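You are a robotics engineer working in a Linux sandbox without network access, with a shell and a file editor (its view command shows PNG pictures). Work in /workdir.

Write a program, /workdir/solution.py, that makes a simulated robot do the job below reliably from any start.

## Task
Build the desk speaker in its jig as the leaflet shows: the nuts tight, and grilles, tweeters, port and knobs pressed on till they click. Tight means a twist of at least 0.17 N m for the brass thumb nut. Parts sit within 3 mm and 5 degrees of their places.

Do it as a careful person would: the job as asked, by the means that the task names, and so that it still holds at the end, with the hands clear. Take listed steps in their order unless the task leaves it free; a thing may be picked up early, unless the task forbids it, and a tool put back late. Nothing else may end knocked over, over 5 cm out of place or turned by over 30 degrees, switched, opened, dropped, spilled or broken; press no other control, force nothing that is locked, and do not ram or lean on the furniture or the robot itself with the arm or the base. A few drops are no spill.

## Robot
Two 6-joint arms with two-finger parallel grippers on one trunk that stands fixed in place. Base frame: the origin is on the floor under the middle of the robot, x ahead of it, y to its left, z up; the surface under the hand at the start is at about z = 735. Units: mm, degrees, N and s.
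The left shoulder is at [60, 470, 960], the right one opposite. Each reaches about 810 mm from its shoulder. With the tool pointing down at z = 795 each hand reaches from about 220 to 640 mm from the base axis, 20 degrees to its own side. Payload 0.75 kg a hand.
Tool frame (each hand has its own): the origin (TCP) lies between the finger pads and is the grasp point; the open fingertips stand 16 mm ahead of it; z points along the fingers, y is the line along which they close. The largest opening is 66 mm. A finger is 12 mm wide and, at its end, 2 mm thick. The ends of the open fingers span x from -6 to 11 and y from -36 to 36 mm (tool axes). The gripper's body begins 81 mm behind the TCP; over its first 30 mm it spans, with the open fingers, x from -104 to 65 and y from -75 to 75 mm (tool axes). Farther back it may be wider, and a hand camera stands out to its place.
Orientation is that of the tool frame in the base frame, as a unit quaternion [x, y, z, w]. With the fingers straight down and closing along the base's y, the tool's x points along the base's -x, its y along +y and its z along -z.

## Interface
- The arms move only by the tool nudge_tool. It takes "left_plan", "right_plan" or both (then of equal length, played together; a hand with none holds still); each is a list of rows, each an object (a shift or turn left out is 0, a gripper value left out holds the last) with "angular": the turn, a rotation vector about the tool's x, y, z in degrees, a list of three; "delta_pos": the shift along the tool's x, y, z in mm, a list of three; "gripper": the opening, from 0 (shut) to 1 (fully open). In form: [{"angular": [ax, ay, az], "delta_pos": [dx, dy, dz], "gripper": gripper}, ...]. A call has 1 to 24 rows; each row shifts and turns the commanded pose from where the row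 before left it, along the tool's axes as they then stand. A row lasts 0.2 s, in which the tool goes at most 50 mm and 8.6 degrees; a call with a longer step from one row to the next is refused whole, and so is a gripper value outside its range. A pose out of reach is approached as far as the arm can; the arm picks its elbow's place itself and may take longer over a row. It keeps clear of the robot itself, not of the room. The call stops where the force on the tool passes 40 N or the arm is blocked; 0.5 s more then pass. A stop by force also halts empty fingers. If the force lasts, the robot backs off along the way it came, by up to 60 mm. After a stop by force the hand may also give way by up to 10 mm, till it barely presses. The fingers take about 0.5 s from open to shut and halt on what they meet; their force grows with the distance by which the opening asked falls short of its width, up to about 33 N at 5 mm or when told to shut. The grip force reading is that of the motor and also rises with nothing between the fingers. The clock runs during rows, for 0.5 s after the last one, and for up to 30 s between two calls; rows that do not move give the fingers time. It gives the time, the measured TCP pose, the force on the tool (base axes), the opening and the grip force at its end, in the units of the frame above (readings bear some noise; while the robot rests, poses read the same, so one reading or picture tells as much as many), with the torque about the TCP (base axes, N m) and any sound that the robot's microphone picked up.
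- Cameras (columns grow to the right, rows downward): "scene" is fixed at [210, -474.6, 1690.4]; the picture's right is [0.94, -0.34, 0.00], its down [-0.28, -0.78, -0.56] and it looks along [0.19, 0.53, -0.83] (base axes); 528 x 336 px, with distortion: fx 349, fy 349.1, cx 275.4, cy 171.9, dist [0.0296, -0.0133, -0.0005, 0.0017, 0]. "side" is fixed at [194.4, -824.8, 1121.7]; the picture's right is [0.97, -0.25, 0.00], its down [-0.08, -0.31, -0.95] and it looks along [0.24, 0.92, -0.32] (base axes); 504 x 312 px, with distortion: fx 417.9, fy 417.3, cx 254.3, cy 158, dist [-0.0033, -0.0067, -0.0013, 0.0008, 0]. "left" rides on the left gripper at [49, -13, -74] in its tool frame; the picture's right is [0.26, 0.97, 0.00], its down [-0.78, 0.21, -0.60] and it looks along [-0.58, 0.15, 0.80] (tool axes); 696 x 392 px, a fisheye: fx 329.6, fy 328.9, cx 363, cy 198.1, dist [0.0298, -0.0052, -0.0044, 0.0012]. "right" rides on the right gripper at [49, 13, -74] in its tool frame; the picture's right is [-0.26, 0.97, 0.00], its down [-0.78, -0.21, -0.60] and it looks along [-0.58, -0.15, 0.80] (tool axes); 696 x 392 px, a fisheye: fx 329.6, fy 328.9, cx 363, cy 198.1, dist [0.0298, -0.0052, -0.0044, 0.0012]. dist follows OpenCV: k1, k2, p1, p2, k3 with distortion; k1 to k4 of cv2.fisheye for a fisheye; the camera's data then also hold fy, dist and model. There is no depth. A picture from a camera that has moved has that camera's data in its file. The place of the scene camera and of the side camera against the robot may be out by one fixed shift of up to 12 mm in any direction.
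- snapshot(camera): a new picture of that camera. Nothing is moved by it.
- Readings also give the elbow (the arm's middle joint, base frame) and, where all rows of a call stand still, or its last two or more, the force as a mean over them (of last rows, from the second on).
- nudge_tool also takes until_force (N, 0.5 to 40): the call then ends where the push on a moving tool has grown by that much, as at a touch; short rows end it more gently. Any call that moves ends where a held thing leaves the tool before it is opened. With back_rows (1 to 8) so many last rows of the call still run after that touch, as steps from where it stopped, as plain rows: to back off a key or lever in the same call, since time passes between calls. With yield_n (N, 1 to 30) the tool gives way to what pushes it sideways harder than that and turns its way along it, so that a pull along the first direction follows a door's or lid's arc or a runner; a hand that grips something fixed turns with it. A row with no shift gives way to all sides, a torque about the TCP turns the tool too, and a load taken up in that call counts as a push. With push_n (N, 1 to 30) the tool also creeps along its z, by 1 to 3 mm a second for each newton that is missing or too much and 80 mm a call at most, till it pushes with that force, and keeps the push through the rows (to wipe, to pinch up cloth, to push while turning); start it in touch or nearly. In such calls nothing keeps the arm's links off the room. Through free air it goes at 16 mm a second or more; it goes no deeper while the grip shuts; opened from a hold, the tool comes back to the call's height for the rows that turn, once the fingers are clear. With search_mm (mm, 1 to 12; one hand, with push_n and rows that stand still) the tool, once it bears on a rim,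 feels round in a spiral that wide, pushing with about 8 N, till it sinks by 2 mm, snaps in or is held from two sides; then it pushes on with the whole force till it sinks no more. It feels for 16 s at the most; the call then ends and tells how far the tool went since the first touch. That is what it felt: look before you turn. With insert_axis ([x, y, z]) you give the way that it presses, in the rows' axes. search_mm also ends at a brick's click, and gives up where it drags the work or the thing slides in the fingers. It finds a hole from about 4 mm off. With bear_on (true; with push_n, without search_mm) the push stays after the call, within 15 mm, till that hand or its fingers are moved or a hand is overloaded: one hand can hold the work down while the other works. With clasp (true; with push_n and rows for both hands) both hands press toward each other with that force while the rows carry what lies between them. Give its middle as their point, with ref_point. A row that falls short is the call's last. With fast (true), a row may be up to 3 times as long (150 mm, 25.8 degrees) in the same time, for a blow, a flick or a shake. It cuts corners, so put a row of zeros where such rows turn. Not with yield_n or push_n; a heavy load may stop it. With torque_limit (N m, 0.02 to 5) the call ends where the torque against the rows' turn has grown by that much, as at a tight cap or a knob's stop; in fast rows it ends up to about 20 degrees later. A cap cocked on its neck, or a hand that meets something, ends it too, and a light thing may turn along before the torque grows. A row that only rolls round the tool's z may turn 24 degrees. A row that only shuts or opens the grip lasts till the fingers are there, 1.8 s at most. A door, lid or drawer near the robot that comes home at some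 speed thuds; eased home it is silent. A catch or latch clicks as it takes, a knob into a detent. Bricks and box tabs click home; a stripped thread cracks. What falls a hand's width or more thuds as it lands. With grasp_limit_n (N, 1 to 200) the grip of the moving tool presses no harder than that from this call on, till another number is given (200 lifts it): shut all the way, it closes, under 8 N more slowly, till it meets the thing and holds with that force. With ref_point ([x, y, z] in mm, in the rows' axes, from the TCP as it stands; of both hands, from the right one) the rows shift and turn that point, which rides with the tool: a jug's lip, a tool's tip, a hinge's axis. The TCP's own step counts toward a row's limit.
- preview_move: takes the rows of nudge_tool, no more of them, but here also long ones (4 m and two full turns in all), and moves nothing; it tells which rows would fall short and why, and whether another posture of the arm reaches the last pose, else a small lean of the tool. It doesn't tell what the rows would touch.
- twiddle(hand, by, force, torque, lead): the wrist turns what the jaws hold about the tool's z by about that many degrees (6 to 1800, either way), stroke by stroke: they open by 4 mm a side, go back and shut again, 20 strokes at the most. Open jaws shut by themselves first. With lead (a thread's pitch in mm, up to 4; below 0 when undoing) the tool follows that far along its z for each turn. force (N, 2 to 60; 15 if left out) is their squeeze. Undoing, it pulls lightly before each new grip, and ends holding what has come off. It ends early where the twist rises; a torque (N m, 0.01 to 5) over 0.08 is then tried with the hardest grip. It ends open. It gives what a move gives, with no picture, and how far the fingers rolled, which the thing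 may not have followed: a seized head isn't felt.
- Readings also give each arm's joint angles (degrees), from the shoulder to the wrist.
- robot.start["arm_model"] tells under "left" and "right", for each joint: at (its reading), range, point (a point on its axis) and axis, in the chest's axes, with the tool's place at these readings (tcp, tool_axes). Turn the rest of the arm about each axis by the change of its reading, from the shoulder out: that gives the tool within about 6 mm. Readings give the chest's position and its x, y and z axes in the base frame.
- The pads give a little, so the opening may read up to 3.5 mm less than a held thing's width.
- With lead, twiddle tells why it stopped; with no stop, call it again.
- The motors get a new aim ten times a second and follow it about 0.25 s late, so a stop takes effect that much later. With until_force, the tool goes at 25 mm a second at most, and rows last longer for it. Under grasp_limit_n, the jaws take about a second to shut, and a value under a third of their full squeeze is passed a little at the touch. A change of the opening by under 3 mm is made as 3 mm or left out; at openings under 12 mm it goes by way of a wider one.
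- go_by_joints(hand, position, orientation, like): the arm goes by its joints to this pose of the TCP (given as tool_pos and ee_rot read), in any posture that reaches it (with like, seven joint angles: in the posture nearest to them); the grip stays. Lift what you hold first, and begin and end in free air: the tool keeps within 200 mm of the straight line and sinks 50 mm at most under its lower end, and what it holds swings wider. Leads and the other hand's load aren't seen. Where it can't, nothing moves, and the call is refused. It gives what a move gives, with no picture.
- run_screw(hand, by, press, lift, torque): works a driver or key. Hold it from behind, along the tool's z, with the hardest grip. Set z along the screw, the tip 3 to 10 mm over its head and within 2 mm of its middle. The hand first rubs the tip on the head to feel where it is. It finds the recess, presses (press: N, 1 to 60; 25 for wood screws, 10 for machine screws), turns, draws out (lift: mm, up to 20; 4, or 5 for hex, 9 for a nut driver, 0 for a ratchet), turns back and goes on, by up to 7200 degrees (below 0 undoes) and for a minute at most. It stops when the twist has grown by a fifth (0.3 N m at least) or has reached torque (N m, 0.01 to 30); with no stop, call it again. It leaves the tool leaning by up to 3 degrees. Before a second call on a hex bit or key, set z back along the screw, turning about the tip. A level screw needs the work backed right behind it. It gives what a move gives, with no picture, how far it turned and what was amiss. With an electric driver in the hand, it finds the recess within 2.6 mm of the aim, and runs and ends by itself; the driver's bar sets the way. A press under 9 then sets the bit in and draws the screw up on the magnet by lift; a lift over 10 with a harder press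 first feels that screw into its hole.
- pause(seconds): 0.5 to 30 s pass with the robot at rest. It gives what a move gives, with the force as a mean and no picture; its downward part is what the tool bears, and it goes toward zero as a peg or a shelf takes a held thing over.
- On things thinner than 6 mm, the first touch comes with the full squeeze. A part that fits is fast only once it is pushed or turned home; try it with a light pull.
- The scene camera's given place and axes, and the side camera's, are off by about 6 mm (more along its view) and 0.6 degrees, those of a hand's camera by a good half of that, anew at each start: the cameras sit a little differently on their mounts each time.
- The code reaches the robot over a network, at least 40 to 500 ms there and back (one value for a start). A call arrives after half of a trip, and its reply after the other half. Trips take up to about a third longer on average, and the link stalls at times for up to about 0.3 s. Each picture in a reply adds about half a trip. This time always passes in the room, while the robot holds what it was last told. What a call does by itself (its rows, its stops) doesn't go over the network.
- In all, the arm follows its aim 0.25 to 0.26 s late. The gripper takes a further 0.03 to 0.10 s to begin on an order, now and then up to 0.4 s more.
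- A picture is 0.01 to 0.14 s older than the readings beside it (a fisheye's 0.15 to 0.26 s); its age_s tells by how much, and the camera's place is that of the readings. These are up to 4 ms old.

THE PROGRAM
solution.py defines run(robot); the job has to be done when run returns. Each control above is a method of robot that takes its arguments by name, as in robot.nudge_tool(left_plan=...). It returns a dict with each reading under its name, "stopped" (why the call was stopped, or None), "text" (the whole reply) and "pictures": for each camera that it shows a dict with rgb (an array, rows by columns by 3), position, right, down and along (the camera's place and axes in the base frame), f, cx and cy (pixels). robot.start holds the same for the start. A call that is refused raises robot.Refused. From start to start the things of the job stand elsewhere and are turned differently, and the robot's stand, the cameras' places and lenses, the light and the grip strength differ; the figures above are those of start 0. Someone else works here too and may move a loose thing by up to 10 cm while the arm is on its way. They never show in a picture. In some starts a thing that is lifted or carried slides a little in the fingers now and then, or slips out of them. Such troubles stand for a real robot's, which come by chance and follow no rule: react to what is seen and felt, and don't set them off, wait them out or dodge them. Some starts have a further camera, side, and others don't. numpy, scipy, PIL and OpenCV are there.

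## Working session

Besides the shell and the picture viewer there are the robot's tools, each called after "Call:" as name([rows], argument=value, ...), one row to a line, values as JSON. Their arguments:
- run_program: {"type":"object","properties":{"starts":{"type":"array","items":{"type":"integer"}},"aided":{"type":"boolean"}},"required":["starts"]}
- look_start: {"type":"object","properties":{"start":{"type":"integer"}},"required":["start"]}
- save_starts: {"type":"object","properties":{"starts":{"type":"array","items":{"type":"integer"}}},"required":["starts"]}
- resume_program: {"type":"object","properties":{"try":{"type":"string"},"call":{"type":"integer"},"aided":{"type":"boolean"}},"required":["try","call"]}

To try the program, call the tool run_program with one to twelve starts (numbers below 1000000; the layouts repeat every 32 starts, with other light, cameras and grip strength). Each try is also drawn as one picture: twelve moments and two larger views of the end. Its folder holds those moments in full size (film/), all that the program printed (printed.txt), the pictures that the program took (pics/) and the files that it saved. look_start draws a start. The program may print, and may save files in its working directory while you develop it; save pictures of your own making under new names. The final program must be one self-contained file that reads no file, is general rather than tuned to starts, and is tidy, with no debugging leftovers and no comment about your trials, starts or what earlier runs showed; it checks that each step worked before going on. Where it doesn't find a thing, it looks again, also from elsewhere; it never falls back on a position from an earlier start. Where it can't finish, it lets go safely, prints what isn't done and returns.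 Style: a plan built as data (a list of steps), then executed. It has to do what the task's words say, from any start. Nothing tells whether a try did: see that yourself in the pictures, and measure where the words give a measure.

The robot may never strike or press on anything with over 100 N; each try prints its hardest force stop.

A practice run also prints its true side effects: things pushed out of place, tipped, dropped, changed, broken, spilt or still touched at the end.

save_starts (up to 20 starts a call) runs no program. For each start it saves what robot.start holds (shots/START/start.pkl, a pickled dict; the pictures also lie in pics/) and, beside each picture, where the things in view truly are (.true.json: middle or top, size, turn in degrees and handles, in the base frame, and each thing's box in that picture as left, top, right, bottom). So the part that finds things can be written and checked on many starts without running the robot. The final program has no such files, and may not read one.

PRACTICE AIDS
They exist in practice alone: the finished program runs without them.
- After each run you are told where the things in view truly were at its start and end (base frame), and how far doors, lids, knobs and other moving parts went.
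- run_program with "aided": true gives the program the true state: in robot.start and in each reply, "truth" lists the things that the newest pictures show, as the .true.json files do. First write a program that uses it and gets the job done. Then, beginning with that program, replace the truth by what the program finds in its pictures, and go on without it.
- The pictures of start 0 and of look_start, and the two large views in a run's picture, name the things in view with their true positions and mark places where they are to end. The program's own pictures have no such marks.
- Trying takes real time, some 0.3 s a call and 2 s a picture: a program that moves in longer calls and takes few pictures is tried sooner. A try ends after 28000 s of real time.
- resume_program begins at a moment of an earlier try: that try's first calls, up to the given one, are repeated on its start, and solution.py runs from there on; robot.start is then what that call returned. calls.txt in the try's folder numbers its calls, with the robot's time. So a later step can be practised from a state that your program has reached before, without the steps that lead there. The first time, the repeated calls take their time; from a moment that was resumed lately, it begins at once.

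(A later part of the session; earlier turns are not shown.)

```bash
cd /workdir; cat src/a_base.py src/d_models.py src/g_arms.py
```

```text
import cv2
import numpy as np
from scipy.spatial.transform import Rotation

cv2.setNumThreads(1)

# ---------------------------------------------------------------------------------------------
# Poses: 4 x 4 matrices, millimetres and degrees
# ---------------------------------------------------------------------------------------------

UP = np.array([0.0, 0.0, 1.0])
TABLE = 735.0


def rot_y(angle):
    c, s = np.cos(np.radians(angle)), np.sin(np.radians(angle))
    return np.array([[c, 0, s], [0, 1, 0], [-s, 0, c]])


def rot_z(angle):
    c, s = np.cos(np.radians(angle)), np.sin(np.radians(angle))
    return np.array([[c, -s, 0], [s, c, 0], [0, 0, 1]])


def rot(vector):
    return cv2.Rodrigues(np.radians(np.asarray(vector, float)))[0]


def rotvec(R):
    return Rotation.from_matrix(R).as_rotvec(degrees=True)


def pose(p=(0, 0, 0), R=None):
    T = np.eye(4)
    T[:3, 3] = p
    if R is not None:
        T[:3, :3] = R
    return T


def upright(x, y, z, yaw=0.0):
    return pose((x, y, z), rot_z(yaw))


def inv(T):
    return pose(-T[:3, :3].T @ T[:3, 3], T[:3, :3].T)


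def apply(T, points):
    return np.asarray(points, float) @ T[:3, :3].T + T[:3, 3]


def shifted(T, by):
    return pose(T[:3, 3] + by, T[:3, :3])


def lifted(T, height):
    return shifted(T, height * UP)


def turned(T, R, pivot):
    return pose(pivot + R @ (T[:3, 3] - pivot), R @ T[:3, :3])


def twisted(T, twist, pivot):
    """T turned by twist[3:] about the pivot, then shifted by twist[:3]."""
    return shifted(turned(T, rot(twist[3:]), pivot), twist[:3])


def twist_between(A, B, pivot):
    """The twist about the pivot that takes A to B."""
    D = B @ inv(A)
    return np.r_[apply(D, pivot) - pivot, rotvec(D[:3, :3])]


def yaw_of(T):
    return np.degrees(np.arctan2(T[1, 0] - T[0, 1], T[0, 0] + T[1, 1]))


def levelled(T):
    return upright(*T[:3, 3], yaw_of(T))


def tilt_of(T):
    return np.degrees(np.arccos(np.clip(T[2, 2], -1, 1)))


def wrap(angle, period=360.0):
    return (angle + period / 2) % period - period / 2


def unit(v):
    return v / np.maximum(np.linalg.norm(v, axis=-1, keepdims=True), 1e-12)


def distance(A, B):
    """The level distance between two poses."""
    return float(np.linalg.norm(A[:2, 3] - B[:2, 3]))


# ---------------------------------------------------------------------------------------------
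# The kit. Each part's origin is the middle of its underside, its axes are the cabinet's when fitted
# ---------------------------------------------------------------------------------------------

GREY, PLY, WALNUT, SHADOW = (165, 165, 162), (235, 190, 130), (125, 85, 55), (45, 35, 25)
BLACK, BRASS, SILVER, WHITE = (35, 33, 32), (215, 165, 45), (215, 215, 215), (235, 232, 222)
RED, GREEN, BLUE, FOAM = (200, 25, 28), (20, 125, 55), (15, 100, 200), (215, 200, 105)
STEEL = (150, 155, 147)

CABINET_FOOT = TABLE - 0.7
FLOOR, RIM, FACE, STUD_TOP, SHAFT_TOP = 8.8, 69.7, 78.7, 87.0, 89.8
SIGNS = (1, -1)
STUDS = [(-50, 120), (50, 120), (-50, -120), (50, -120)]


def cabinet_solids():
    solids = [box((-61, 61), (-131, 131), (0, FLOOR), (200, 160, 110), False)]
    solids += [cylinder(x, y, (RIM, STUD_TOP), 5, SILVER) for x, y in STUDS]
    for s in SIGNS:
        solids += [box((s * 61, s * 70), (-140, 140), (0, RIM), WALNUT),
                   box((-61, 61), (s * 131, s * 140), (0, RIM), WALNUT),
                   box((s * 60.99, s * 61), (-131, 131), (FLOOR, FLOOR + 0.01), WALNUT),
                   box((-61, 61), (s * 130.99, s * 131), (FLOOR, FLOOR + 0.01), WALNUT),
                   cylinder(16, s * 21, (FLOOR, 17.7), 4, (170, 115, 20)),
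                   box((-48.2, -3.8), (s * 33.9, s * 36.7), (FLOOR, 16.3), BLACK),
                   box((-48.2, -45.4), (s * 14.4, s * 36.7), (FLOOR, 16.3), BLACK),
                   box((-6.6, -3.8), (s * 14.4, s * 36.7), (FLOOR, 16.3), BLACK)]
        for u in SIGNS:
            solids += [box((u * 39.3, u * 61), (s * 109.3, s * 131), (FLOOR, RIM), PLY)]
            solids += [box((u * 55.1, u * 61), (s * 42 + k * 3.4, s * 42 + k * 8.5), (FLOOR, 66.9), PLY)
                       for k in SIGNS]
    return solids


def baffle_solids(z=0.0):
    holes = [(-26, 0, 28)] + [(x, y, 6.3) for x, y in STUDS]
    for s in SIGNS:
        holes += [(-18, s * 78, 42), (38, s * 78, 24), (39, s * 16, 9)]
    return [box((-70, 70), (-140, 140), (z, z + 9), (245, 195, 125))] + [
        spot(x, y, z + 9, diameter, SHADOW) for x, y, diameter in holes]


def closed_cabinet_solids():
    return [box((-70, 70), (-140, 140), (0, RIM), WALNUT), *baffle_solids(RIM),
            *[cylinder(x, y, (FACE, STUD_TOP), 5, SILVER) for x, y in STUDS],
            *[cylinder(39, s * 16, (FACE, SHAFT_TOP - 1), 6, STEEL) for s in SIGNS]]


def amplifier_solids():
    solids = [box(span(0, 44.4), span(0, 56.8), (0, 1.6), GREEN), box((-19.1, -5.1), span(0, 21.6), (1.6, 20.5), BLACK)]
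    for s in SIGNS:
        solids += [box(span(8, 17.3), span(s * 16, 15.3), (1.6, 24.55), (60, 130, 85), False),
                   box(span(8, 17.3), span(s * 16, 15.3), (24.55, 24.6), WHITE),
                   cylinder(8, s * 16, (24.6, 78.5), 6, STEEL), spot(8, s * 16, 80.5, 4.2, WHITE),
                   spot(-15, s * 21, 1.6, 4.3, (75, 85, 72))]
    return solids


PITCHES = (0, 8, 16, 24, 32, 40, -10, -20, -30)


class Grip:
    """Where the fingertips go on a part, and how the hand may be turned there."""

    def __init__(self, point, width, yaws=(0,), leans=(0,), pitches=PITCHES):
        self.point, self.width = np.array(point, float), width
        self.turns = [(yaw, pitch, lean) for yaw in yaws for pitch in pitches for lean in leans]

    def tool(self, yaw, pitch, lean):
        """The tool's pose in the part's axes, with the fingertips' lowest corner at the grip's height."""
        R = pointing(yaw, pitch, lean)
        return pose(self.point + TIP_HALF_WIDTH * abs(R[2, 0]) * UP - R @ TIP, R)


class Kind:
    """A sort of part.

    outline: the height and size of its plainest rim. period: the least turn that leaves it the same.
    foot: the height that it lies at in the kit. crisp: whether its edges tell how far away it is.
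    rim: the opening at which the fingertips bear on its rim, to press it home."""

    def __init__(self, name, solids, outline, colour, period, grips, spacing=2.0,
                 foot=TABLE, weight=0.3, squeeze=200, crisp=True, rim=None):
        self.name, self.shape, self.colour = name, Shape(solids, spacing), np.array(colour, float)
        self.level, self.size, self.period, self.grips = outline[0], outline[1:], period, grips
        self.foot, self.weight, self.squeeze, self.crisp, self.rim = foot, weight, squeeze, crisp, rim
        self.round = len(self.size) == 1
        self.height = self.shape.high[2]
        self.radius = self.size[0] / 2 if self.round else float(np.hypot(*self.shape.high[:2]))
        self.middle = self.height / 2 * UP


def round_kind(name, solids, level, diameter, colour, grip_height, rim=None):
    return Kind(name, solids, (level, diameter), colour, 15, [Grip((0, 0, grip_height), diameter)], 1.5, rim=rim)


CABINET = Kind("cabinet", cabinet_solids(), (RIM, 140, 280), (150, 110, 70), 180, [], 3.0)
CLOSED_CABINET = Shape(closed_cabinet_solids())
BAFFLE = Kind("baffle", baffle_solids(), (9, 140, 280), PLY, 360,
              [Grip((-53.8, 0, -1), 32.5, (90, -90), pitches=(0, 8, 16, 24, 30))], 3.0, foot=TABLE + 20, weight=2.0)
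AMPLIFIER = Kind("amplifier", amplifier_solids(), (1.6, 44.4, 56.8), (70, 125, 85), 360,
                 [Grip((8, 0, 12), 47.4, (0, 180))])
BATTERY = Kind("battery", [box(span(0, 34.7), span(0, 63.2), (1, 18.3), BLUE),
                           box(span(0, 16.4), span(0, 50.8), (18.3, 18.6), WHITE)],
               (17, 37, 66), (100, 150, 210), 180, [Grip((0, 0, 9), 37, (90,))], weight=0.9)
DIVIDER = Kind("divider", [box(span(0, 119.6), span(0, 5.6), (0, 60), PLY)], (60, 120.8, 6), PLY, 180,
               [Grip((x, 0, 43), 6) for x in (0, 15, -15, 30, -30)], foot=TABLE + 5, crisp=False)
PAD = Kind("pad", [box(span(0, 76.8), span(0, 45), (0, 28), FOAM)], (28, 78, 46), FOAM, 180,
           [Grip((x, 0, 18), 44, leans=(-4, 0, 4)) for x in (0, 14, -14)], 3.0, weight=0.0, squeeze=6, crisp=False)
NUT = round_kind("nut", [cylinder(0, 0, (0, 3), 10, BRASS, False), cylinder(0, 0, (3, 12.2), 24.5, BRASS),
                         spot(0, 0, 12.2, 6, SHADOW)], 12.2, 24.5, BRASS, 3.0)
DRIVER = round_kind("driver", [cylinder(0, 0, (0, 11), 32, BLACK), cylinder(0, 0, (11, 16), 33, BLACK, False),
                               cylinder(0, 0, (16, 21), 38, BLACK, False), cylinder(0, 0, (21, 29.2), 51.5, SILVER)],
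                    29.2, 51.5, SILVER, 22.0)
GRILLE = round_kind("grille", [cylinder(0, 0, (0, 14.2), 58, (45, 45, 45))], 14.2, 58, (60, 60, 60), 5.0, rim=50)
TWEETER = round_kind("tweeter", [cylinder(0, 0, (0, 10.5), 23, BLACK), cylinder(0, 0, (10.5, 19), 32.3, SILVER),
                                 spot(0, 0, 19, 21.4, (70, 68, 68))], 19, 32.3, (130, 130, 130), 11.5, rim=27)
PORT = round_kind("port", [cylinder(0, 0, (0, 35.4), 27.4, BLACK), cylinder(0, 0, (35.4, 42.1), 39, (50, 48, 46)),
                           spot(0, 0, 42.1, 26.9, (12, 12, 12))], 42.1, 39, BLACK, 35.5, rim=31)
KNOB = round_kind("knob", [cylinder(0, 0, (0, 15.5), 20.2, RED)], 15.5, 20.2, RED, 5.0, rim=8)

RACK_SLOTS = (22, -22)
RACK = Shape([box(span(0, 84), (y + s * 3.5, y + s * 13), (-5, 18), WALNUT, False) for s in SIGNS for y in RACK_SLOTS])
FULL_RACK = Kind("divider rack", RACK.solids + [box(span(0, 120.8), span(y, 6), (0, 60), PLY) for y in RACK_SLOTS],
                 (60, 120.8, 50), (150, 115, 70), 180, [], 3.0, foot=DIVIDER.foot)
REST = Shape([box(span(0, 140), span(0, 280), (-20, -0.1), GREY)])
JIG = Shape([box((u * 45, u * 95), (s * 115, s * 165), (0, 20), PLY) for u in SIGNS for s in SIGNS])

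# ---------------------------------------------------------------------------------------------
# The hand, in tool axes
# ---------------------------------------------------------------------------------------------

FULL_OPENING = 66.0
TIP = np.array([4.5, 0.0, 15.0])
TIP_HALF_WIDTH = 5.0
# Sections through a finger: z, its two ends along x, and its two faces outward of the opening.
FINGER = [(14.3, (-0.5, 9.5), (0.0, 1.8)), (-38.0, (-19.0, 20.1), (4.8, 22.9)),
          (-50.0, (-23.5, 28.0), (5.0, 36.0)), (-81.0, (-34.0, 30.0), (6.0, 38.0))]
HAND_BOXES = [((-104, 65), (-75, 75), (-140, -81)), ((33, 68), (-35, 35), (-90, -66))]


def finger_pieces(width):
    """The corners of the convex pieces of both fingers."""
    return [np.array([(x, s * (width / 2 + y), z) for z, xs, ys in pair for x in xs for y in ys])
            for s in SIGNS for pair in zip(FINGER, FINGER[1:])]


class FingerOutline:
    """The dark outline of the open fingers, as a hand's own camera sees it."""

    def __init__(self, width):
        (z0, x0, y0), (z1, x1, y1) = FINGER[:2]
        lines = [((x1[0], y1[0], z1), (x0[0], y0[0], z0), 18), ((x0[0], y0[0], z0), (x0[1], y0[0], z0), 4),
                 ((x0[1], y0[1] * 0.7, z0), (x1[1], y1[1], z1), 22)]
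        rows = []
        for s in SIGNS:
            for start, end, count in lines:
                start, end = ((np.add(p, (0, width / 2, 0))) * (1, s, 1) for p in (start, end))
                along = np.linspace(0, 1, count + 2)[1:-1, None]
                rows.append(np.c_[start + along * (end - start), np.tile(-s * unit(end - start), (count, 1))])
        self.rows = np.vstack(rows)

    def seen(self, view, T, others=(), most=None):
        return self.rows, unit(np.ones((len(self.rows), 3)))


def hand_points(width):
    """Points spread over the fingers and over the underside of the hand's body."""
    points = []
    for (z0, xs0, ys0), (z1, xs1, ys1) in zip(FINGER, FINGER[1:]):
        for s in np.linspace(0, 1, int((z0 - z1) / 3.5)):
            xs, ys = np.add(xs0, s * np.subtract(xs1, xs0)), np.add(ys0, s * np.subtract(ys1, ys0))
            points += [(x, sign * (width / 2 + y), z0 + s * (z1 - z0))
                       for x in np.linspace(*xs, 5) for y in ys for sign in SIGNS]
    for xs, ys, zs in HAND_BOXES:
        points += [(x, y, zs[1]) for x in np.linspace(*xs, 12) for y in np.linspace(*ys, 10)]
    return np.array(points)

# ---------------------------------------------------------------------------------------------
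# Moving the soft arms
# ---------------------------------------------------------------------------------------------

JOINT_STIFFNESS = np.array([0.75, 4.6, 4.0, 0.18, 0.7, 0.18])  # N m a degree
TRAVEL, GENTLE, CREEP = 32.0, 12.0, 3.5  # millimetres a row
TURN_SPEED = 6.5  # degrees a row
MOST_ROWS = 24
NO_FORCE = np.zeros(3)


class Trouble(Exception):
    """Something did not go as planned."""


class Lost(Trouble):
    """A part is not where it was thought to be."""


def joint_lag(side, q, heading):
    """How far each joint's command has to lead it while it moves in its heading."""
    weight = weight_torques(side, q)
    sag = np.array([0, -0.14, 0, 0, 0, 0]) - weight * (0, 0.126, 0.125, 0.3, 0.2, 0)
    return sag + heading * np.array([0.15, 0.18 + 0.083 * weight[1], 0.36, 0.15, 0.17, 0.14])


def lead_for(side, q, force, point):
    """How far each joint's command has to lead it for a point of the hand to press with that force."""
    J = jacobian(side, q, apply(chain(side, q)[2], point))
    return np.degrees(J[:3].T @ force) / 1000 / JOINT_STIFFNESS


def yaw_and_tilt(T):
    R = T[:3, :3] @ FINGERS_DOWN
    return yaw_of(R), rotvec(rot_z(-yaw_of(R)) @ R)


def within_reach(side, T, longest):
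    """The pose, drawn level toward the shoulder till the arm reaches it."""
    w = wrist_of(T) - SHOULDER[side]
    excess = np.hypot(w[0], w[1]) - np.sqrt(max(longest ** 2 - w[2] ** 2, 1))
    return shifted(T, -max(excess, 0) * unit(w * (1, 1, 0)))


def straight(side, A, B, longest):
    """The path from A to B. It turns the way round that keeps the last joint in its range."""
    (yaw_a, tilt_a), (yaw_b, tilt_b) = yaw_and_tilt(A), yaw_and_tilt(B)
    joints = joints_of(side, B) - joints_of(side, A)
    turn = joints[0] - joints[5] + wrap(yaw_b - yaw_a - joints[0] + joints[5])

    def at(s):
        R = rot_z(yaw_a + s * turn) @ rot(tilt_a + s * (tilt_b - tilt_a)) @ FINGERS_DOWN
        return within_reach(side, pose(A[:3, 3] + s * (B[:3, 3] - A[:3, 3]), R), longest)
    return at


def paced(path, speed, turn_speed=TURN_SPEED):
    """Poses along a path, one for each row, in runs that start and end softly."""
    marks = np.linspace(0, 1, 21)
    poses = [path(s) for s in marks]
    steps = [twist_between(A, B, A[:3, 3]) for A, B in zip(poses, poses[1:])]
    effort = np.cumsum([0] + [max(np.linalg.norm(step[:3]) / speed, np.linalg.norm(step[3:]) / turn_speed, 1e-6)
                              for step in steps])
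    runs = int(np.ceil(effort[-1] / 18))
    count = int(np.ceil(effort[-1] / runs + 1.6))
    ramp = np.minimum(np.arange(count), np.arange(count)[::-1]) + 1
    share = np.cumsum(np.minimum(ramp / 3, 1))
    return [[path(s) for s in np.interp((run + share / share[-1]) / runs * effort[-1], effort, marks)]
            for run in range(runs)]


class Motion:
    """The rows of one hand's move. Each joint's command leads it by its friction, its sag and the force to be borne."""

    def __init__(self, arms, side, fast=False):
        self.arms, self.side, self.fast, self.rows = arms, side, fast, []
        self.aim, self.reached, self.heading = arms.aim[side], arms.joints(side), np.zeros(6)

    def to(self, T, force=NO_FORCE, point=TIP):
        """Takes the tool to a true pose, where a point of the hand presses with a force."""
        side, (weight, middle) = self.side, self.arms.load[self.side]
        q = self.arms.calibration.joints(side, T)
        push = lead_for(side, q, force, point)
        moving = np.abs(q - self.reached) > 0.025
        self.heading = np.where(moving, np.sign(q - self.reached), np.where(np.abs(push) > 0.4, np.sign(push), self.heading))
        self.reached = np.where(moving, q, self.reached)
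        goal = chain(side, q + joint_lag(side, q, self.heading) + lead_for(side, q, weight * UP, middle) + push)[2]
        step = twist_between(self.aim, goal, self.aim[:3, 3])
        count = int(max(np.linalg.norm(step[:3]) / 49, np.linalg.norm(step[3:]) / 8.5) / (3 if self.fast else 1)) + 1
        for left in range(count, 0, -1):
            step = inv(self.aim) @ goal
            shift, turn = np.round(step[:3, 3] / left, 1), np.round(rotvec(step[:3, :3]) / left, 2)
            self.rows.append({"delta_pos": shift.tolist(), "angular": turn.tolist()})
            self.aim = self.aim @ pose(shift, rot(turn))
        return self

    def through(self, poses, force=NO_FORCE, point=TIP):
        for T in poses:
            self.to(T, force, point)
        return self

    def grip(self, opening, wait=True):
        """Sets the opening, in a row of its own or along with the first one."""
        if wait:
            self.rows.append({})
        self.rows[-1 if wait else 0]["gripper"] = float(np.clip(opening / FULL_OPENING, 0, 1))
        return self

    def rest(self, count):
        self.rows += [{} for _ in range(count)]
        return self


class Arms:
    """Keeps the arms' readings and commands, and takes the hands to true poses."""

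    def __init__(self, robot):
        self.robot, self.reply = robot, robot.start
        self.calibration = Calibration()
        self.given = {side: inv(self.reading(side)) @ picture_pose(robot.start["pictures"][side]) for side in SIDES}
        self.aim = {side: self.reading(side) for side in SIDES}
        self.anchored = dict.fromkeys(SIDES, False)
        self.load = dict.fromkeys(SIDES, (0.0, TIP))
        self.gripped = dict.fromkeys(SIDES)
        self.snaps = 0

    def reading(self, side):
        return pose(self.reply[side + "_tool_pos"], Rotation.from_quat(self.reply[side + "_ee_rot"]).as_matrix())

    def joints(self, side):
        return blended_joints(side, self.reply[side + "_joint angles"], self.reading(side))

    def tool(self, side):
        return self.calibration.tool(side, self.joints(side))

    def width(self, side):
        return float(self.reply[side + "_width"])

    def twist(self, side):
        """The clockwise torque about the upright that the last joint is bearing."""
        along = self.reading(side)[:3, 2]
        return float(np.dot(self.reply[side + "_torque"], along) / along[2])

    def call(self, control, **arguments):
        try:
            self.reply = getattr(self.robot, control)(**arguments)
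        except self.robot.Refused as refusal:
            raise Trouble(f"{control} was refused: {refusal}") from refusal
        self.snaps += "snap" in self.reply["text"] or "click" in self.reply["text"]

    def anchor(self, side):
        """Puts the command at a known pose after a stop has moved it. The hand has to be in free air."""
        if not self.anchored[side]:
            q = self.joints(side)
            T = chain(side, q + joint_lag(side, q, np.zeros(6)))[2]
            position, orientation = T[:3, 3].round(1), Rotation.from_matrix(T[:3, :3]).as_quat().round(3)
            self.call("go_by_joints", hand=side, position=position.tolist(), orientation=orientation.tolist(),
                      like=list(self.reply[side + "_joint angles"]))
            self.aim[side], self.anchored[side] = pose(position, Rotation.from_quat(orientation).as_matrix()), True

    def play(self, *motions, **options):
        """Runs the hands' motions together. Tells whether all rows ran."""
        length = max(len(motion.rows) for motion in motions)
        if any(motion.fast for motion in motions):
            options["fast"] = True
        for motion in motions:
            self.aim[motion.side] = motion.rest(length - len(motion.rows)).aim
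        for first in range(0, length, MOST_ROWS):
            self.call("nudge_tool", **options, **{
                motion.side + "_plan": motion.rows[first:first + MOST_ROWS] for motion in motions})
            stopped = self.reply["stopped"] or "out of reach" in self.reply["text"]
            for side in (motion.side for motion in motions):
                if stopped:
                    self.aim[side], self.anchored[side] = self.reading(side), False
                if self.gripped[side] and (self.width(side) < 0.6 * self.gripped[side]
                                           or "left the tool" in self.reply["text"]):
                    self.unload(side)
                    raise Lost("it slipped out of the fingers")
            if stopped:
                return False
        return True

    def unload(self, side):
        self.load[side], self.gripped[side] = (0.0, TIP), None

    def path(self, side, A, B):
        return straight(side, A, B, self.calibration.longest(side))

    def follow(self, side, path, speed, opening=None, rest=0, force=NO_FORCE, point=TIP):
        runs = paced(path, speed)
        for run in runs:
            motion = Motion(self, side).through(run, force, point).rest(rest if run is runs[-1] else 0)
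            if not self.play(motion if opening is None else motion.grip(opening, wait=False)):
                return False
        return True

    def go(self, side, T, speed=TRAVEL, **options):
        """Moves a hand straight to a true pose. Tells whether nothing stopped it."""
        return self.follow(side, self.path(side, self.tool(side), T), speed, **options)

    def go_both(self, goals, rest=0):
        self.play(*[Motion(self, side).through(sum(paced(self.path(side, self.tool(side), goal), TRAVEL), [])).rest(rest)
                    for side, goal in goals.items()])

    def rise(self, side, height, speed=GENTLE, **options):
        return self.go(side, lifted(self.tool(side), height), speed, **options)

    def press(self, side, forces, point):
        """Bears down at a point of the hand, harder by stages till something snaps. Tells whether it did."""
        snaps, last = self.snaps, 2.0
        for force in forces:
            here, motion = self.tool(side), Motion(self, side)
            for share in np.linspace(last, force, int((force - last) / 2.5) + 2)[1:]:
                motion.to(here, -share * UP, point)
            ran, last = self.play(motion.rest(2)), force
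            trace("press", force, twist_between(here, self.tool(side), apply(here, point)), self.reply[side + "_force"])
            if self.snaps > snaps or not ran:
                break
        if ran:
            here, motion = self.tool(side), Motion(self, side)
            for share in np.linspace(last, 0, int(last / 5) + 2)[1:]:
                motion.to(here, -share * UP, point)
            self.play(motion.rest(1))
        return self.snaps > snaps

    def look(self, side):
        """A picture of a hand's camera. The hand has to be at rest."""
        try:
            picture = self.robot.snapshot(camera=side)["pictures"][side]
        except self.robot.Refused as refusal:
            raise Trouble(f"no picture: {refusal}") from refusal
        return HandView(self.calibration, side, picture, self.given[side], self.width(side))


class HandView(View):
    """A picture with the joint readings that it was taken at, and with the fingers masked."""

    def __init__(self, calibration, side, picture, given, width):
        self.side, self.q = side, joints_of(side, picture_pose(picture) @ inv(given))
        super().__init__(picture, calibration.camera(side, self.q))
        self.tool = calibration.tool(side, self.q)
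        for corners in finger_pieces(width):
            self.hide(apply(self.tool, corners))
        self.gains = white_balance(self)

    def recalibrate(self, calibration):
        self.T, self.tool = calibration.camera(self.side, self.q), calibration.tool(self.side, self.q)
```

```bash
cd /workdir; cat src/h_bench.py src/i_plan.py
```

```text
# ---------------------------------------------------------------------------------------------
# The bench: what lies where
# ---------------------------------------------------------------------------------------------

CABINET_REGION = ((300, 700), (-250, 320))
KIT_REGION = ((-250, 170), (-545, 520))  # from the cabinet; another job's things lie beyond
STANDS_BEGIN, TRUNK_FRONT = 165.0, 185.0
# In the order in which they are looked for: how many the kit has, and the least quality of a sighting.
KIT = {BAFFLE: (1, 0.42), GRILLE: (2, 0.42), TWEETER: (2, 0.45), NUT: (4, 0.5), KNOB: (2, 0.45), BATTERY: (1, 0.3),
       PORT: (1, 0.52), DRIVER: (2, 0.45), AMPLIFIER: (1, 0.3), FULL_RACK: (1, 0.35), PAD: (2, 0.45)}


class Part:
    def __init__(self, kind, T):
        self.kind, self.T, self.fitted = kind, T, False


def covers(shape, T, point, margin):
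    """Whether a point lies within a margin of a shape's footprint."""
    local = apply(inv(T), point)[:2]
    if not len(shape.boxes):
        return np.linalg.norm(local) < shape.high[0] + margin
    return bool(np.all((local > shape.low[:2] - margin) & (local < shape.high[:2] + margin)))


def quality(view, kind, fit, others):
    like, in_sight = likeness(view, kind.shape, fit.T, others)
    return fit.share * like * min(1.0, in_sight / 0.6)


def sightings(view, kind, region, others, foot=None, taken=()):
    """The poses at which a picture shows a part of this kind, each with its quality."""
    def free(T):
        return not any(covers(shape, U, T[:3, 3], 0.6 * min(kind.size) / 2) for shape, U in taken)

    found = []
    for _, T in candidates(view, kind, region, kind.foot if foot is None else foot, free=free):
        leeway = [5, 5, 1.5, 0.3, 0.3, 0.01 if kind.round else 6]
        fits = [view.fit(kind.shape, T @ upright(0, 0, 0, yaw), leeway, None, others, (4, 3, 2))
                for yaw in ((0, 180) if kind.period == 360 else (0,))]
        found.append(max(((quality(view, kind, fit, others), fit.T) for fit in fits), key=lambda pair: pair[0]))
    return found


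def best_places(found, least, apart):
    """Joins the sightings of one thing. Those that several pictures agree on come first."""
    places = []
    for score, T in sorted(found, key=lambda pair: -pair[0]):
        twin = next((place for place in places if distance(place[1], T) < apart), None)
        if twin is not None:
            twin[0].append(score)
        elif score > least:
            places.append(([score], T))
    places.sort(key=lambda place: -place[0][0] - 0.3 * sum(place[0][1:2]))
    trace("places", [(np.round(scores[:3], 2).tolist(), T[:2, 3].round().tolist()) for scores, T in places])
    return [T for _, T in places]


class Bench:
    def __init__(self, calibration):
        self.calibration, self.parts, self.fixtures, self.host = calibration, [], [], CABINET.shape

    @property
    def cabinet(self):
        return self.calibration.cabinet()

    def loose(self, kind):
        return [part for part in self.parts if part.kind is kind and not part.fitted]

    def lacking(self):
        return [kind for kind, (count, _) in KIT.items()
                if len(self.loose(DIVIDER if kind is FULL_RACK else kind)) < count]

    def others(self, *without):
        """The parts as pairs of shape and pose."""
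        return [(part.kind.shape, part.T) for part in self.parts if part not in without]

    def things(self, *without):
        return [(self.host, self.cabinet), *self.others(*without)]

    def mark_fitted(self, part):
        """Once the baffle is on, it and what it covers count as the cabinet."""
        part.fitted = True
        if part.kind is BAFFLE:
            self.host, self.parts = CLOSED_CABINET, [part for part in self.parts if not part.fitted]

    def region(self):
        return np.array(KIT_REGION) + self.cabinet[:2, 3:]

    def find_cabinet(self, views):
        fits = [(view.search(CABINET.shape, T, [12, 12, 12, 4, 4, 4], view.eye, 16), view) for view in views
                for _, T in candidates(view, CABINET, CABINET_REGION, yaws=np.arange(-30, 31, 3), most=3)]
        fit, view = max(fits, key=lambda pair: pair[0].share * min(pair[0].count, 400), default=(Fit(None), None))
        trace("cabinet", fit.share, fit.count)
        if fit.share < 0.62 or fit.count < 200:
            return False
        self.calibration.x[24:] = *fit.T[:2, 3], yaw_of(fit.T)
        self.calibration.learn(view.side, view.q, inv(view.T) @ fit.T, fit.information)
        return True

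    def calibrate(self, views):
        """Learns the arms' errors from where the empty cabinet shows in the pictures."""
        for view in sorted(views, key=lambda view: np.linalg.norm(view.eye - self.cabinet[:3, 3])):
            view.recalibrate(self.calibration)
            fit = view.search(CABINET.shape, self.cabinet, [12, 12, 12, 4, 4, 4], view.eye, 50)
            trace("calibrate", view.side, fit.share, fit.count, twist_between(self.cabinet, fit.T, view.eye))
            if fit.share > 0.55 and fit.count > 100:
                self.calibration.learn(view.side, view.q, inv(view.T) @ fit.T, fit.information)

    def find_parts(self, views):
        """Adds the parts that are still lacking, as far as the pictures show them."""
        for view in views:
            view.recalibrate(self.calibration)
        for kind in self.lacking():
            least = KIT[kind][1]
            region, things = self.region(), self.things()
            if kind.foot > TABLE or kind is PAD:
                region[0, 1] -= 45
            found = [pair for view in views for pair in sightings(view, kind, region, things, taken=things + self.fixtures)]
            trace("kind", kind.name)
            for T in best_places(found, least, max(14, 0.4 * min(kind.size))):
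                if kind in self.lacking() and not any(
                        covers(kind.shape, part.T, T[:3, 3], 12) for part in self.loose(kind)):
                    self.add(kind, upright(*T[:2, 3], kind.foot, yaw_of(T)))

    def find_stray(self, view, kind, near):
        """Adds a part that the picture shows about a place: on the table, on its stand, or in or on the cabinet."""
        things, region = self.things(), near[:2, None] + (-150, 150)
        found = [pair for foot in {TABLE, kind.foot}
                 for pair in sightings(view, kind, region, things, foot, things + self.fixtures * (foot == TABLE))]
        inner = CABINET_FOOT + (FACE if self.host is CLOSED_CABINET else FLOOR)
        found += [(score, T) for score, T in sightings(view, kind, region, things, inner, things[1:])
                  if covers(self.host, self.cabinet, T[:3, 3], 0)]
        places = best_places(found, KIT.get(kind, KIT[FULL_RACK])[1], 14)
        self.parts += [Part(kind, levelled(T)) for T in places[:1]]
        return bool(places)

    def add(self, kind, T):
        if kind is FULL_RACK:
            self.fixtures.append((RACK, T))
            self.parts += [Part(DIVIDER, T @ pose((0, y, 0))) for y in RACK_SLOTS]
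        else:
            self.fixtures += [(REST, T)] if kind is BAFFLE else []
            self.parts.append(Part(kind, T))

    def relief(self, *without):
        return Relief(self.things(*without) + self.fixtures + [(JIG, self.cabinet)], self.cabinet[0, 3] + STANDS_BEGIN)


class Relief:
    """A map of the heights of the things on the bench, as they are and grown by some margins."""

    CORNER, CELLS = np.array([100, -800]), (750, 1600)
    MARGINS, PENALTIES = (0, 2, 5, 11), np.array([20.0, 3.0, 1.2, 0.5])

    def __init__(self, things, stands):
        self.stands = stands
        heights = np.full(self.CELLS[::-1], TABLE - 1, np.float32)
        tops = [(apply(T, size[5] * UP)[2], self._outline(kind, size, T))
                for shape, T in things for kind, size, _, _ in shape.solids]
        for top, outline in sorted(tops, key=lambda pair: pair[0]):
            cv2.fillConvexPoly(heights, np.rint(16 * (outline - self.CORNER)).astype(np.int32), float(top), shift=4)
        self.heights = np.array([cv2.dilate(heights, cv2.getStructuringElement(cv2.MORPH_ELLIPSE, (2 * m + 1,) * 2))
                                 for m in self.MARGINS])

    @staticmethod
    def _outline(kind, size, T):
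        if kind == "box":
            return apply(T, size[[[0, 1, 5], [3, 1, 5], [3, 4, 5], [0, 4, 5]]])[:, :2]
        angle = np.linspace(0, 2 * np.pi, 20, False)
        return apply(T, size[[0, 1, 5]] + size[3] * np.c_[np.cos(angle), np.sin(angle), 0 * angle])[:, :2]

    def depths(self, points):
        """How far the points lie below the surface at the most, for each margin."""
        cells = np.clip(np.rint(points[:, :2] - self.CORNER).astype(int), 0, np.array(self.CELLS) - 1)
        return (self.heights[:, cells[:, 1], cells[:, 0]] - points[:, 2]).max(1)

    def top_under(self, point):
        """The height of the highest thing within a hand's breadth of a point."""
        return float(self.depths(point * (1, 1, 0) + np.array([(x, y, 0) for x in (-40, 0, 40) for y in (-40, 0, 40)]))[-1])

    def overreach(self, points):
        """How far the points reach into where the leaflet and the other stands may be."""
        high = points[points[:, 2] > TABLE + 30]
        return (high[:, 0] - self.stands - np.minimum(0.3 * (high[:, 2] - TABLE), 35)).max(initial=0)

    def penalty(self, points):
        """What it counts against a pose that its points come near things, the stands or the trunk."""
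        near = 0.08 * max(0, TRUNK_FRONT - points[:, 0].min())
        return self.PENALTIES @ np.clip(self.depths(points) / 8, 0, 5) ** 0.5 + 0.15 * self.overreach(points) + near

# ---------------------------------------------------------------------------------------------
# Choosing how to hold a part, and by which way it gets to its place
# ---------------------------------------------------------------------------------------------

PICK_SLACK, RELEASE_SLACK = 11.0, 6.0
RELAY_COST = 5.0
LONGEST_STROKE = 240


class Slant:
    """A turn of a part about its lowest corner, with a shift that keeps that corner off the walls."""

    def __init__(self, corner, turn, shift):
        self.corner, self.turn, self.shift = (np.array(vector, float) for vector in (corner, turn, shift))

    def pose(self, turn=1.0, shift=1.0):
        return shifted(turned(pose(), rot(turn * self.turn), self.corner), shift * self.shift)


SQUARE = Slant((0, 0, 0), (0, 0, 0), (0, 0, 0))


class Step:
    """A part and its seat in the cabinet's axes.

    entry: how far over the seat it may first touch. finish: how it is fixed there.
    release: how it lies in the seat when it is let go. slant: how it is held to get one corner in first.
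    hover: where it is held for the first look, from its first touch. stop: another seat to change grip in."""

    def __init__(self, kind, seat, entry=0.0, finish="set_down", release=SQUARE, slant=SQUARE, hover=(0, 0, 9), stop=None):
        self.kind, self.entry, self.finish, self.slant, self.hover = kind, entry, finish, slant, np.array(hover, float)
        self.seat = pose(seat) if np.ndim(seat) == 1 else seat
        self.release = self.seat @ release.pose()
        self.stop = stop and Step(kind, stop, entry, finish, release, slant, hover)

    def approach(self, cabinet):
        return shifted(cabinet @ self.release @ self.slant.pose(), self.entry * UP + self.hover)


class Hold:
    """A hand on a part. G is the tool's pose in the part's axes; stroke is how far it can turn the part in its seat."""

    def __init__(self, side, grip, turn):
        self.side, self.grip, self.pitch, self.G, self.stroke = side, grip, turn[1], grip.tool(*turn), 0


class Leg:
    """One carry, to a step's seat. At each end the part counts as turned within its symmetry as the hold needs."""

    def __init__(self, cost, hold=None, step=None, first_turn=None, last_turn=None):
        self.cost, self.hold, self.step, self.first_turn, self.last_turn = cost, hold, step, first_turn, last_turn


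def posture_cost(side, T, longest):
    """What it counts against a pose that the arm is near its limits there."""
    spare = longest - stretch(side, T)
    if spare < 2:
        return np.inf
    _, lift, elbow, roll, bend, spin = joints_of(side, T)
    if lift > 65 or elbow > 165 or abs(roll) > 115 or not 24 < bend < 118 or abs(spin) > 158:
        return np.inf
    return max(0, 16 - spare) / 6 + max(0, 50 - bend) / 12 + (spin / 110) ** 2


def shortlist(table):
    """The two cheapest holds for each arm and pitch, the cheapest first."""
    holds = []
    for hold in sorted(table, key=lambda hold: table[hold][0]):
        if sum((other.side, other.pitch) == (hold.side, hold.pitch) for other in holds) < 2:
            holds.append(hold)
    return holds


class Planner:
    """Its tables give, for each hold that works at a place, the cost and the part's best turn for it."""

    def __init__(self, bench, part):
        self.bench, self.part, self.kind, self.relief = bench, part, part.kind, bench.relief(part)
        self.longest = {side: bench.calibration.longest(side) for side in SIDES}
        self.turns = [upright(0, 0, 0, -yaw) for yaw in range(0, 360, self.kind.period)]
        self.points = {slack: hand_points(min(FULL_OPENING, self.kind.grips[0].width + slack))
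                       for slack in (PICK_SLACK, RELEASE_SLACK)}

    def cost(self, hold, T, approach, slack, bound=np.inf):
        cost = posture_cost(hold.side, approach @ hold.G, self.longest[hold.side]) + 0.05 * max(hold.pitch, -2 * hold.pitch)
        if cost >= bound or np.isinf(posture_cost(hold.side, T @ hold.G, self.longest[hold.side])):
            return np.inf
        return cost + self.relief.penalty(apply(T @ hold.G, self.points[slack]))

    def table(self, holds, T, approach, slack):
        table = {}
        for hold in holds:
            for turn in self.turns:
                bound = table.get(hold, (np.inf,))[0]
                cost = self.cost(hold, T @ turn, approach @ turn, slack, bound)
                if cost < bound:
                    table[hold] = cost, turn
        return table

    def taking(self, holds, T):
        return self.table(holds, T, lifted(T, self.kind.height + 10), PICK_SLACK)

    def giving(self, holds, step):
        cabinet = self.bench.cabinet
        if step.finish == "screw_on":
            return self.turning(holds, cabinet @ step.release, step.approach(cabinet))
        return self.table(holds, cabinet @ step.release, step.approach(cabinet), RELEASE_SLACK)

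    def turning(self, holds, T, approach):
        """For a nut, the best turn is the one from which the hand can go on clockwise the farthest."""
        table = {}
        for hold in holds:
            costs = [self.cost(hold, T @ turn, approach @ turn, PICK_SLACK) for turn in self.turns] * 2
            spins = [joints_of(hold.side, T @ turn @ hold.G)[5] for turn in self.turns] * 2
            for first, turn in enumerate(self.turns):
                for last in range(first + 1, first + LONGEST_STROKE // self.kind.period + 1):
                    if abs(spins[last] - spins[last - 1]) > 60:
                        break
                    stroke = (last - first) * self.kind.period
                    cost = max(costs[first:last + 1]) + 500 / stroke
                    if cost < table.get(hold, (np.inf,))[0]:
                        table[hold], hold.stroke = (cost, turn), stroke
        return table

    def stops(self, step):
        """Where the part may be put down for a while: a free seat, or a free place on the table between the arms."""
        cabinet = self.bench.cabinet
        seats = [stop for stop in [step.stop]
                 if stop and all(distance(part.T, cabinet @ stop.seat) > 20 for part in self.bench.parts)]
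        if self.kind.foot > TABLE:
            return seats
        angle = np.linspace(0, 2 * np.pi, 24, False)
        disc = np.vstack([r * np.c_[np.cos(angle), np.sin(angle), 0 * angle]
                          for r in np.linspace(0, self.kind.radius, 5)])
        spots = [upright(cabinet[0, 3] - back, aside, TABLE) for aside in sorted(range(-200, 201, 20), key=abs)
                 for back in (190, 165, 140, 115)]
        chosen = []
        for T in spots:
            if all(distance(T, U) > 30 for U in chosen) and self.relief.depths(apply(T, disc))[-1] < 0:
                chosen.append(T)
        return seats + [Step(self.kind, inv(cabinet) @ T @ upright(0, 0, 0, yaw), hover=(0, 0, 14))
                        for T in chosen[:12] for yaw in range(0, self.kind.period, 30)]

    def first_leg(self, step):
        """The first carry of the best way to a step's seat, straight or by a stop where the grip is changed."""
        holds = [Hold(side, grip, turn) for side in SIDES for grip in self.kind.grips for turn in grip.turns]
        taking, giving = self.taking(holds, self.part.T), self.giving(holds, step)
        best = min((Leg(taking[hold][0] + giving[hold][0], hold, step, taking[hold][1], giving[hold][1])
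                    for hold in taking if hold in giving), key=lambda leg: leg.cost, default=Leg(np.inf))
        first, second = shortlist(taking), shortlist(giving)
        if first and second and best.cost > taking[first[0]][0] + giving[second[0]][0] + RELAY_COST:
            for stop in self.stops(step):
                again = self.taking(second, self.bench.cabinet @ stop.seat)
                onward = RELAY_COST + min((again[hold][0] + giving[hold][0] for hold in again), default=np.inf)
                for hold, (cost, turn) in self.giving(first, stop).items():
                    if taking[hold][0] + cost + onward < best.cost:
                        best = Leg(taking[hold][0] + cost + onward, hold, stop, taking[hold][1], turn)
        return best
```

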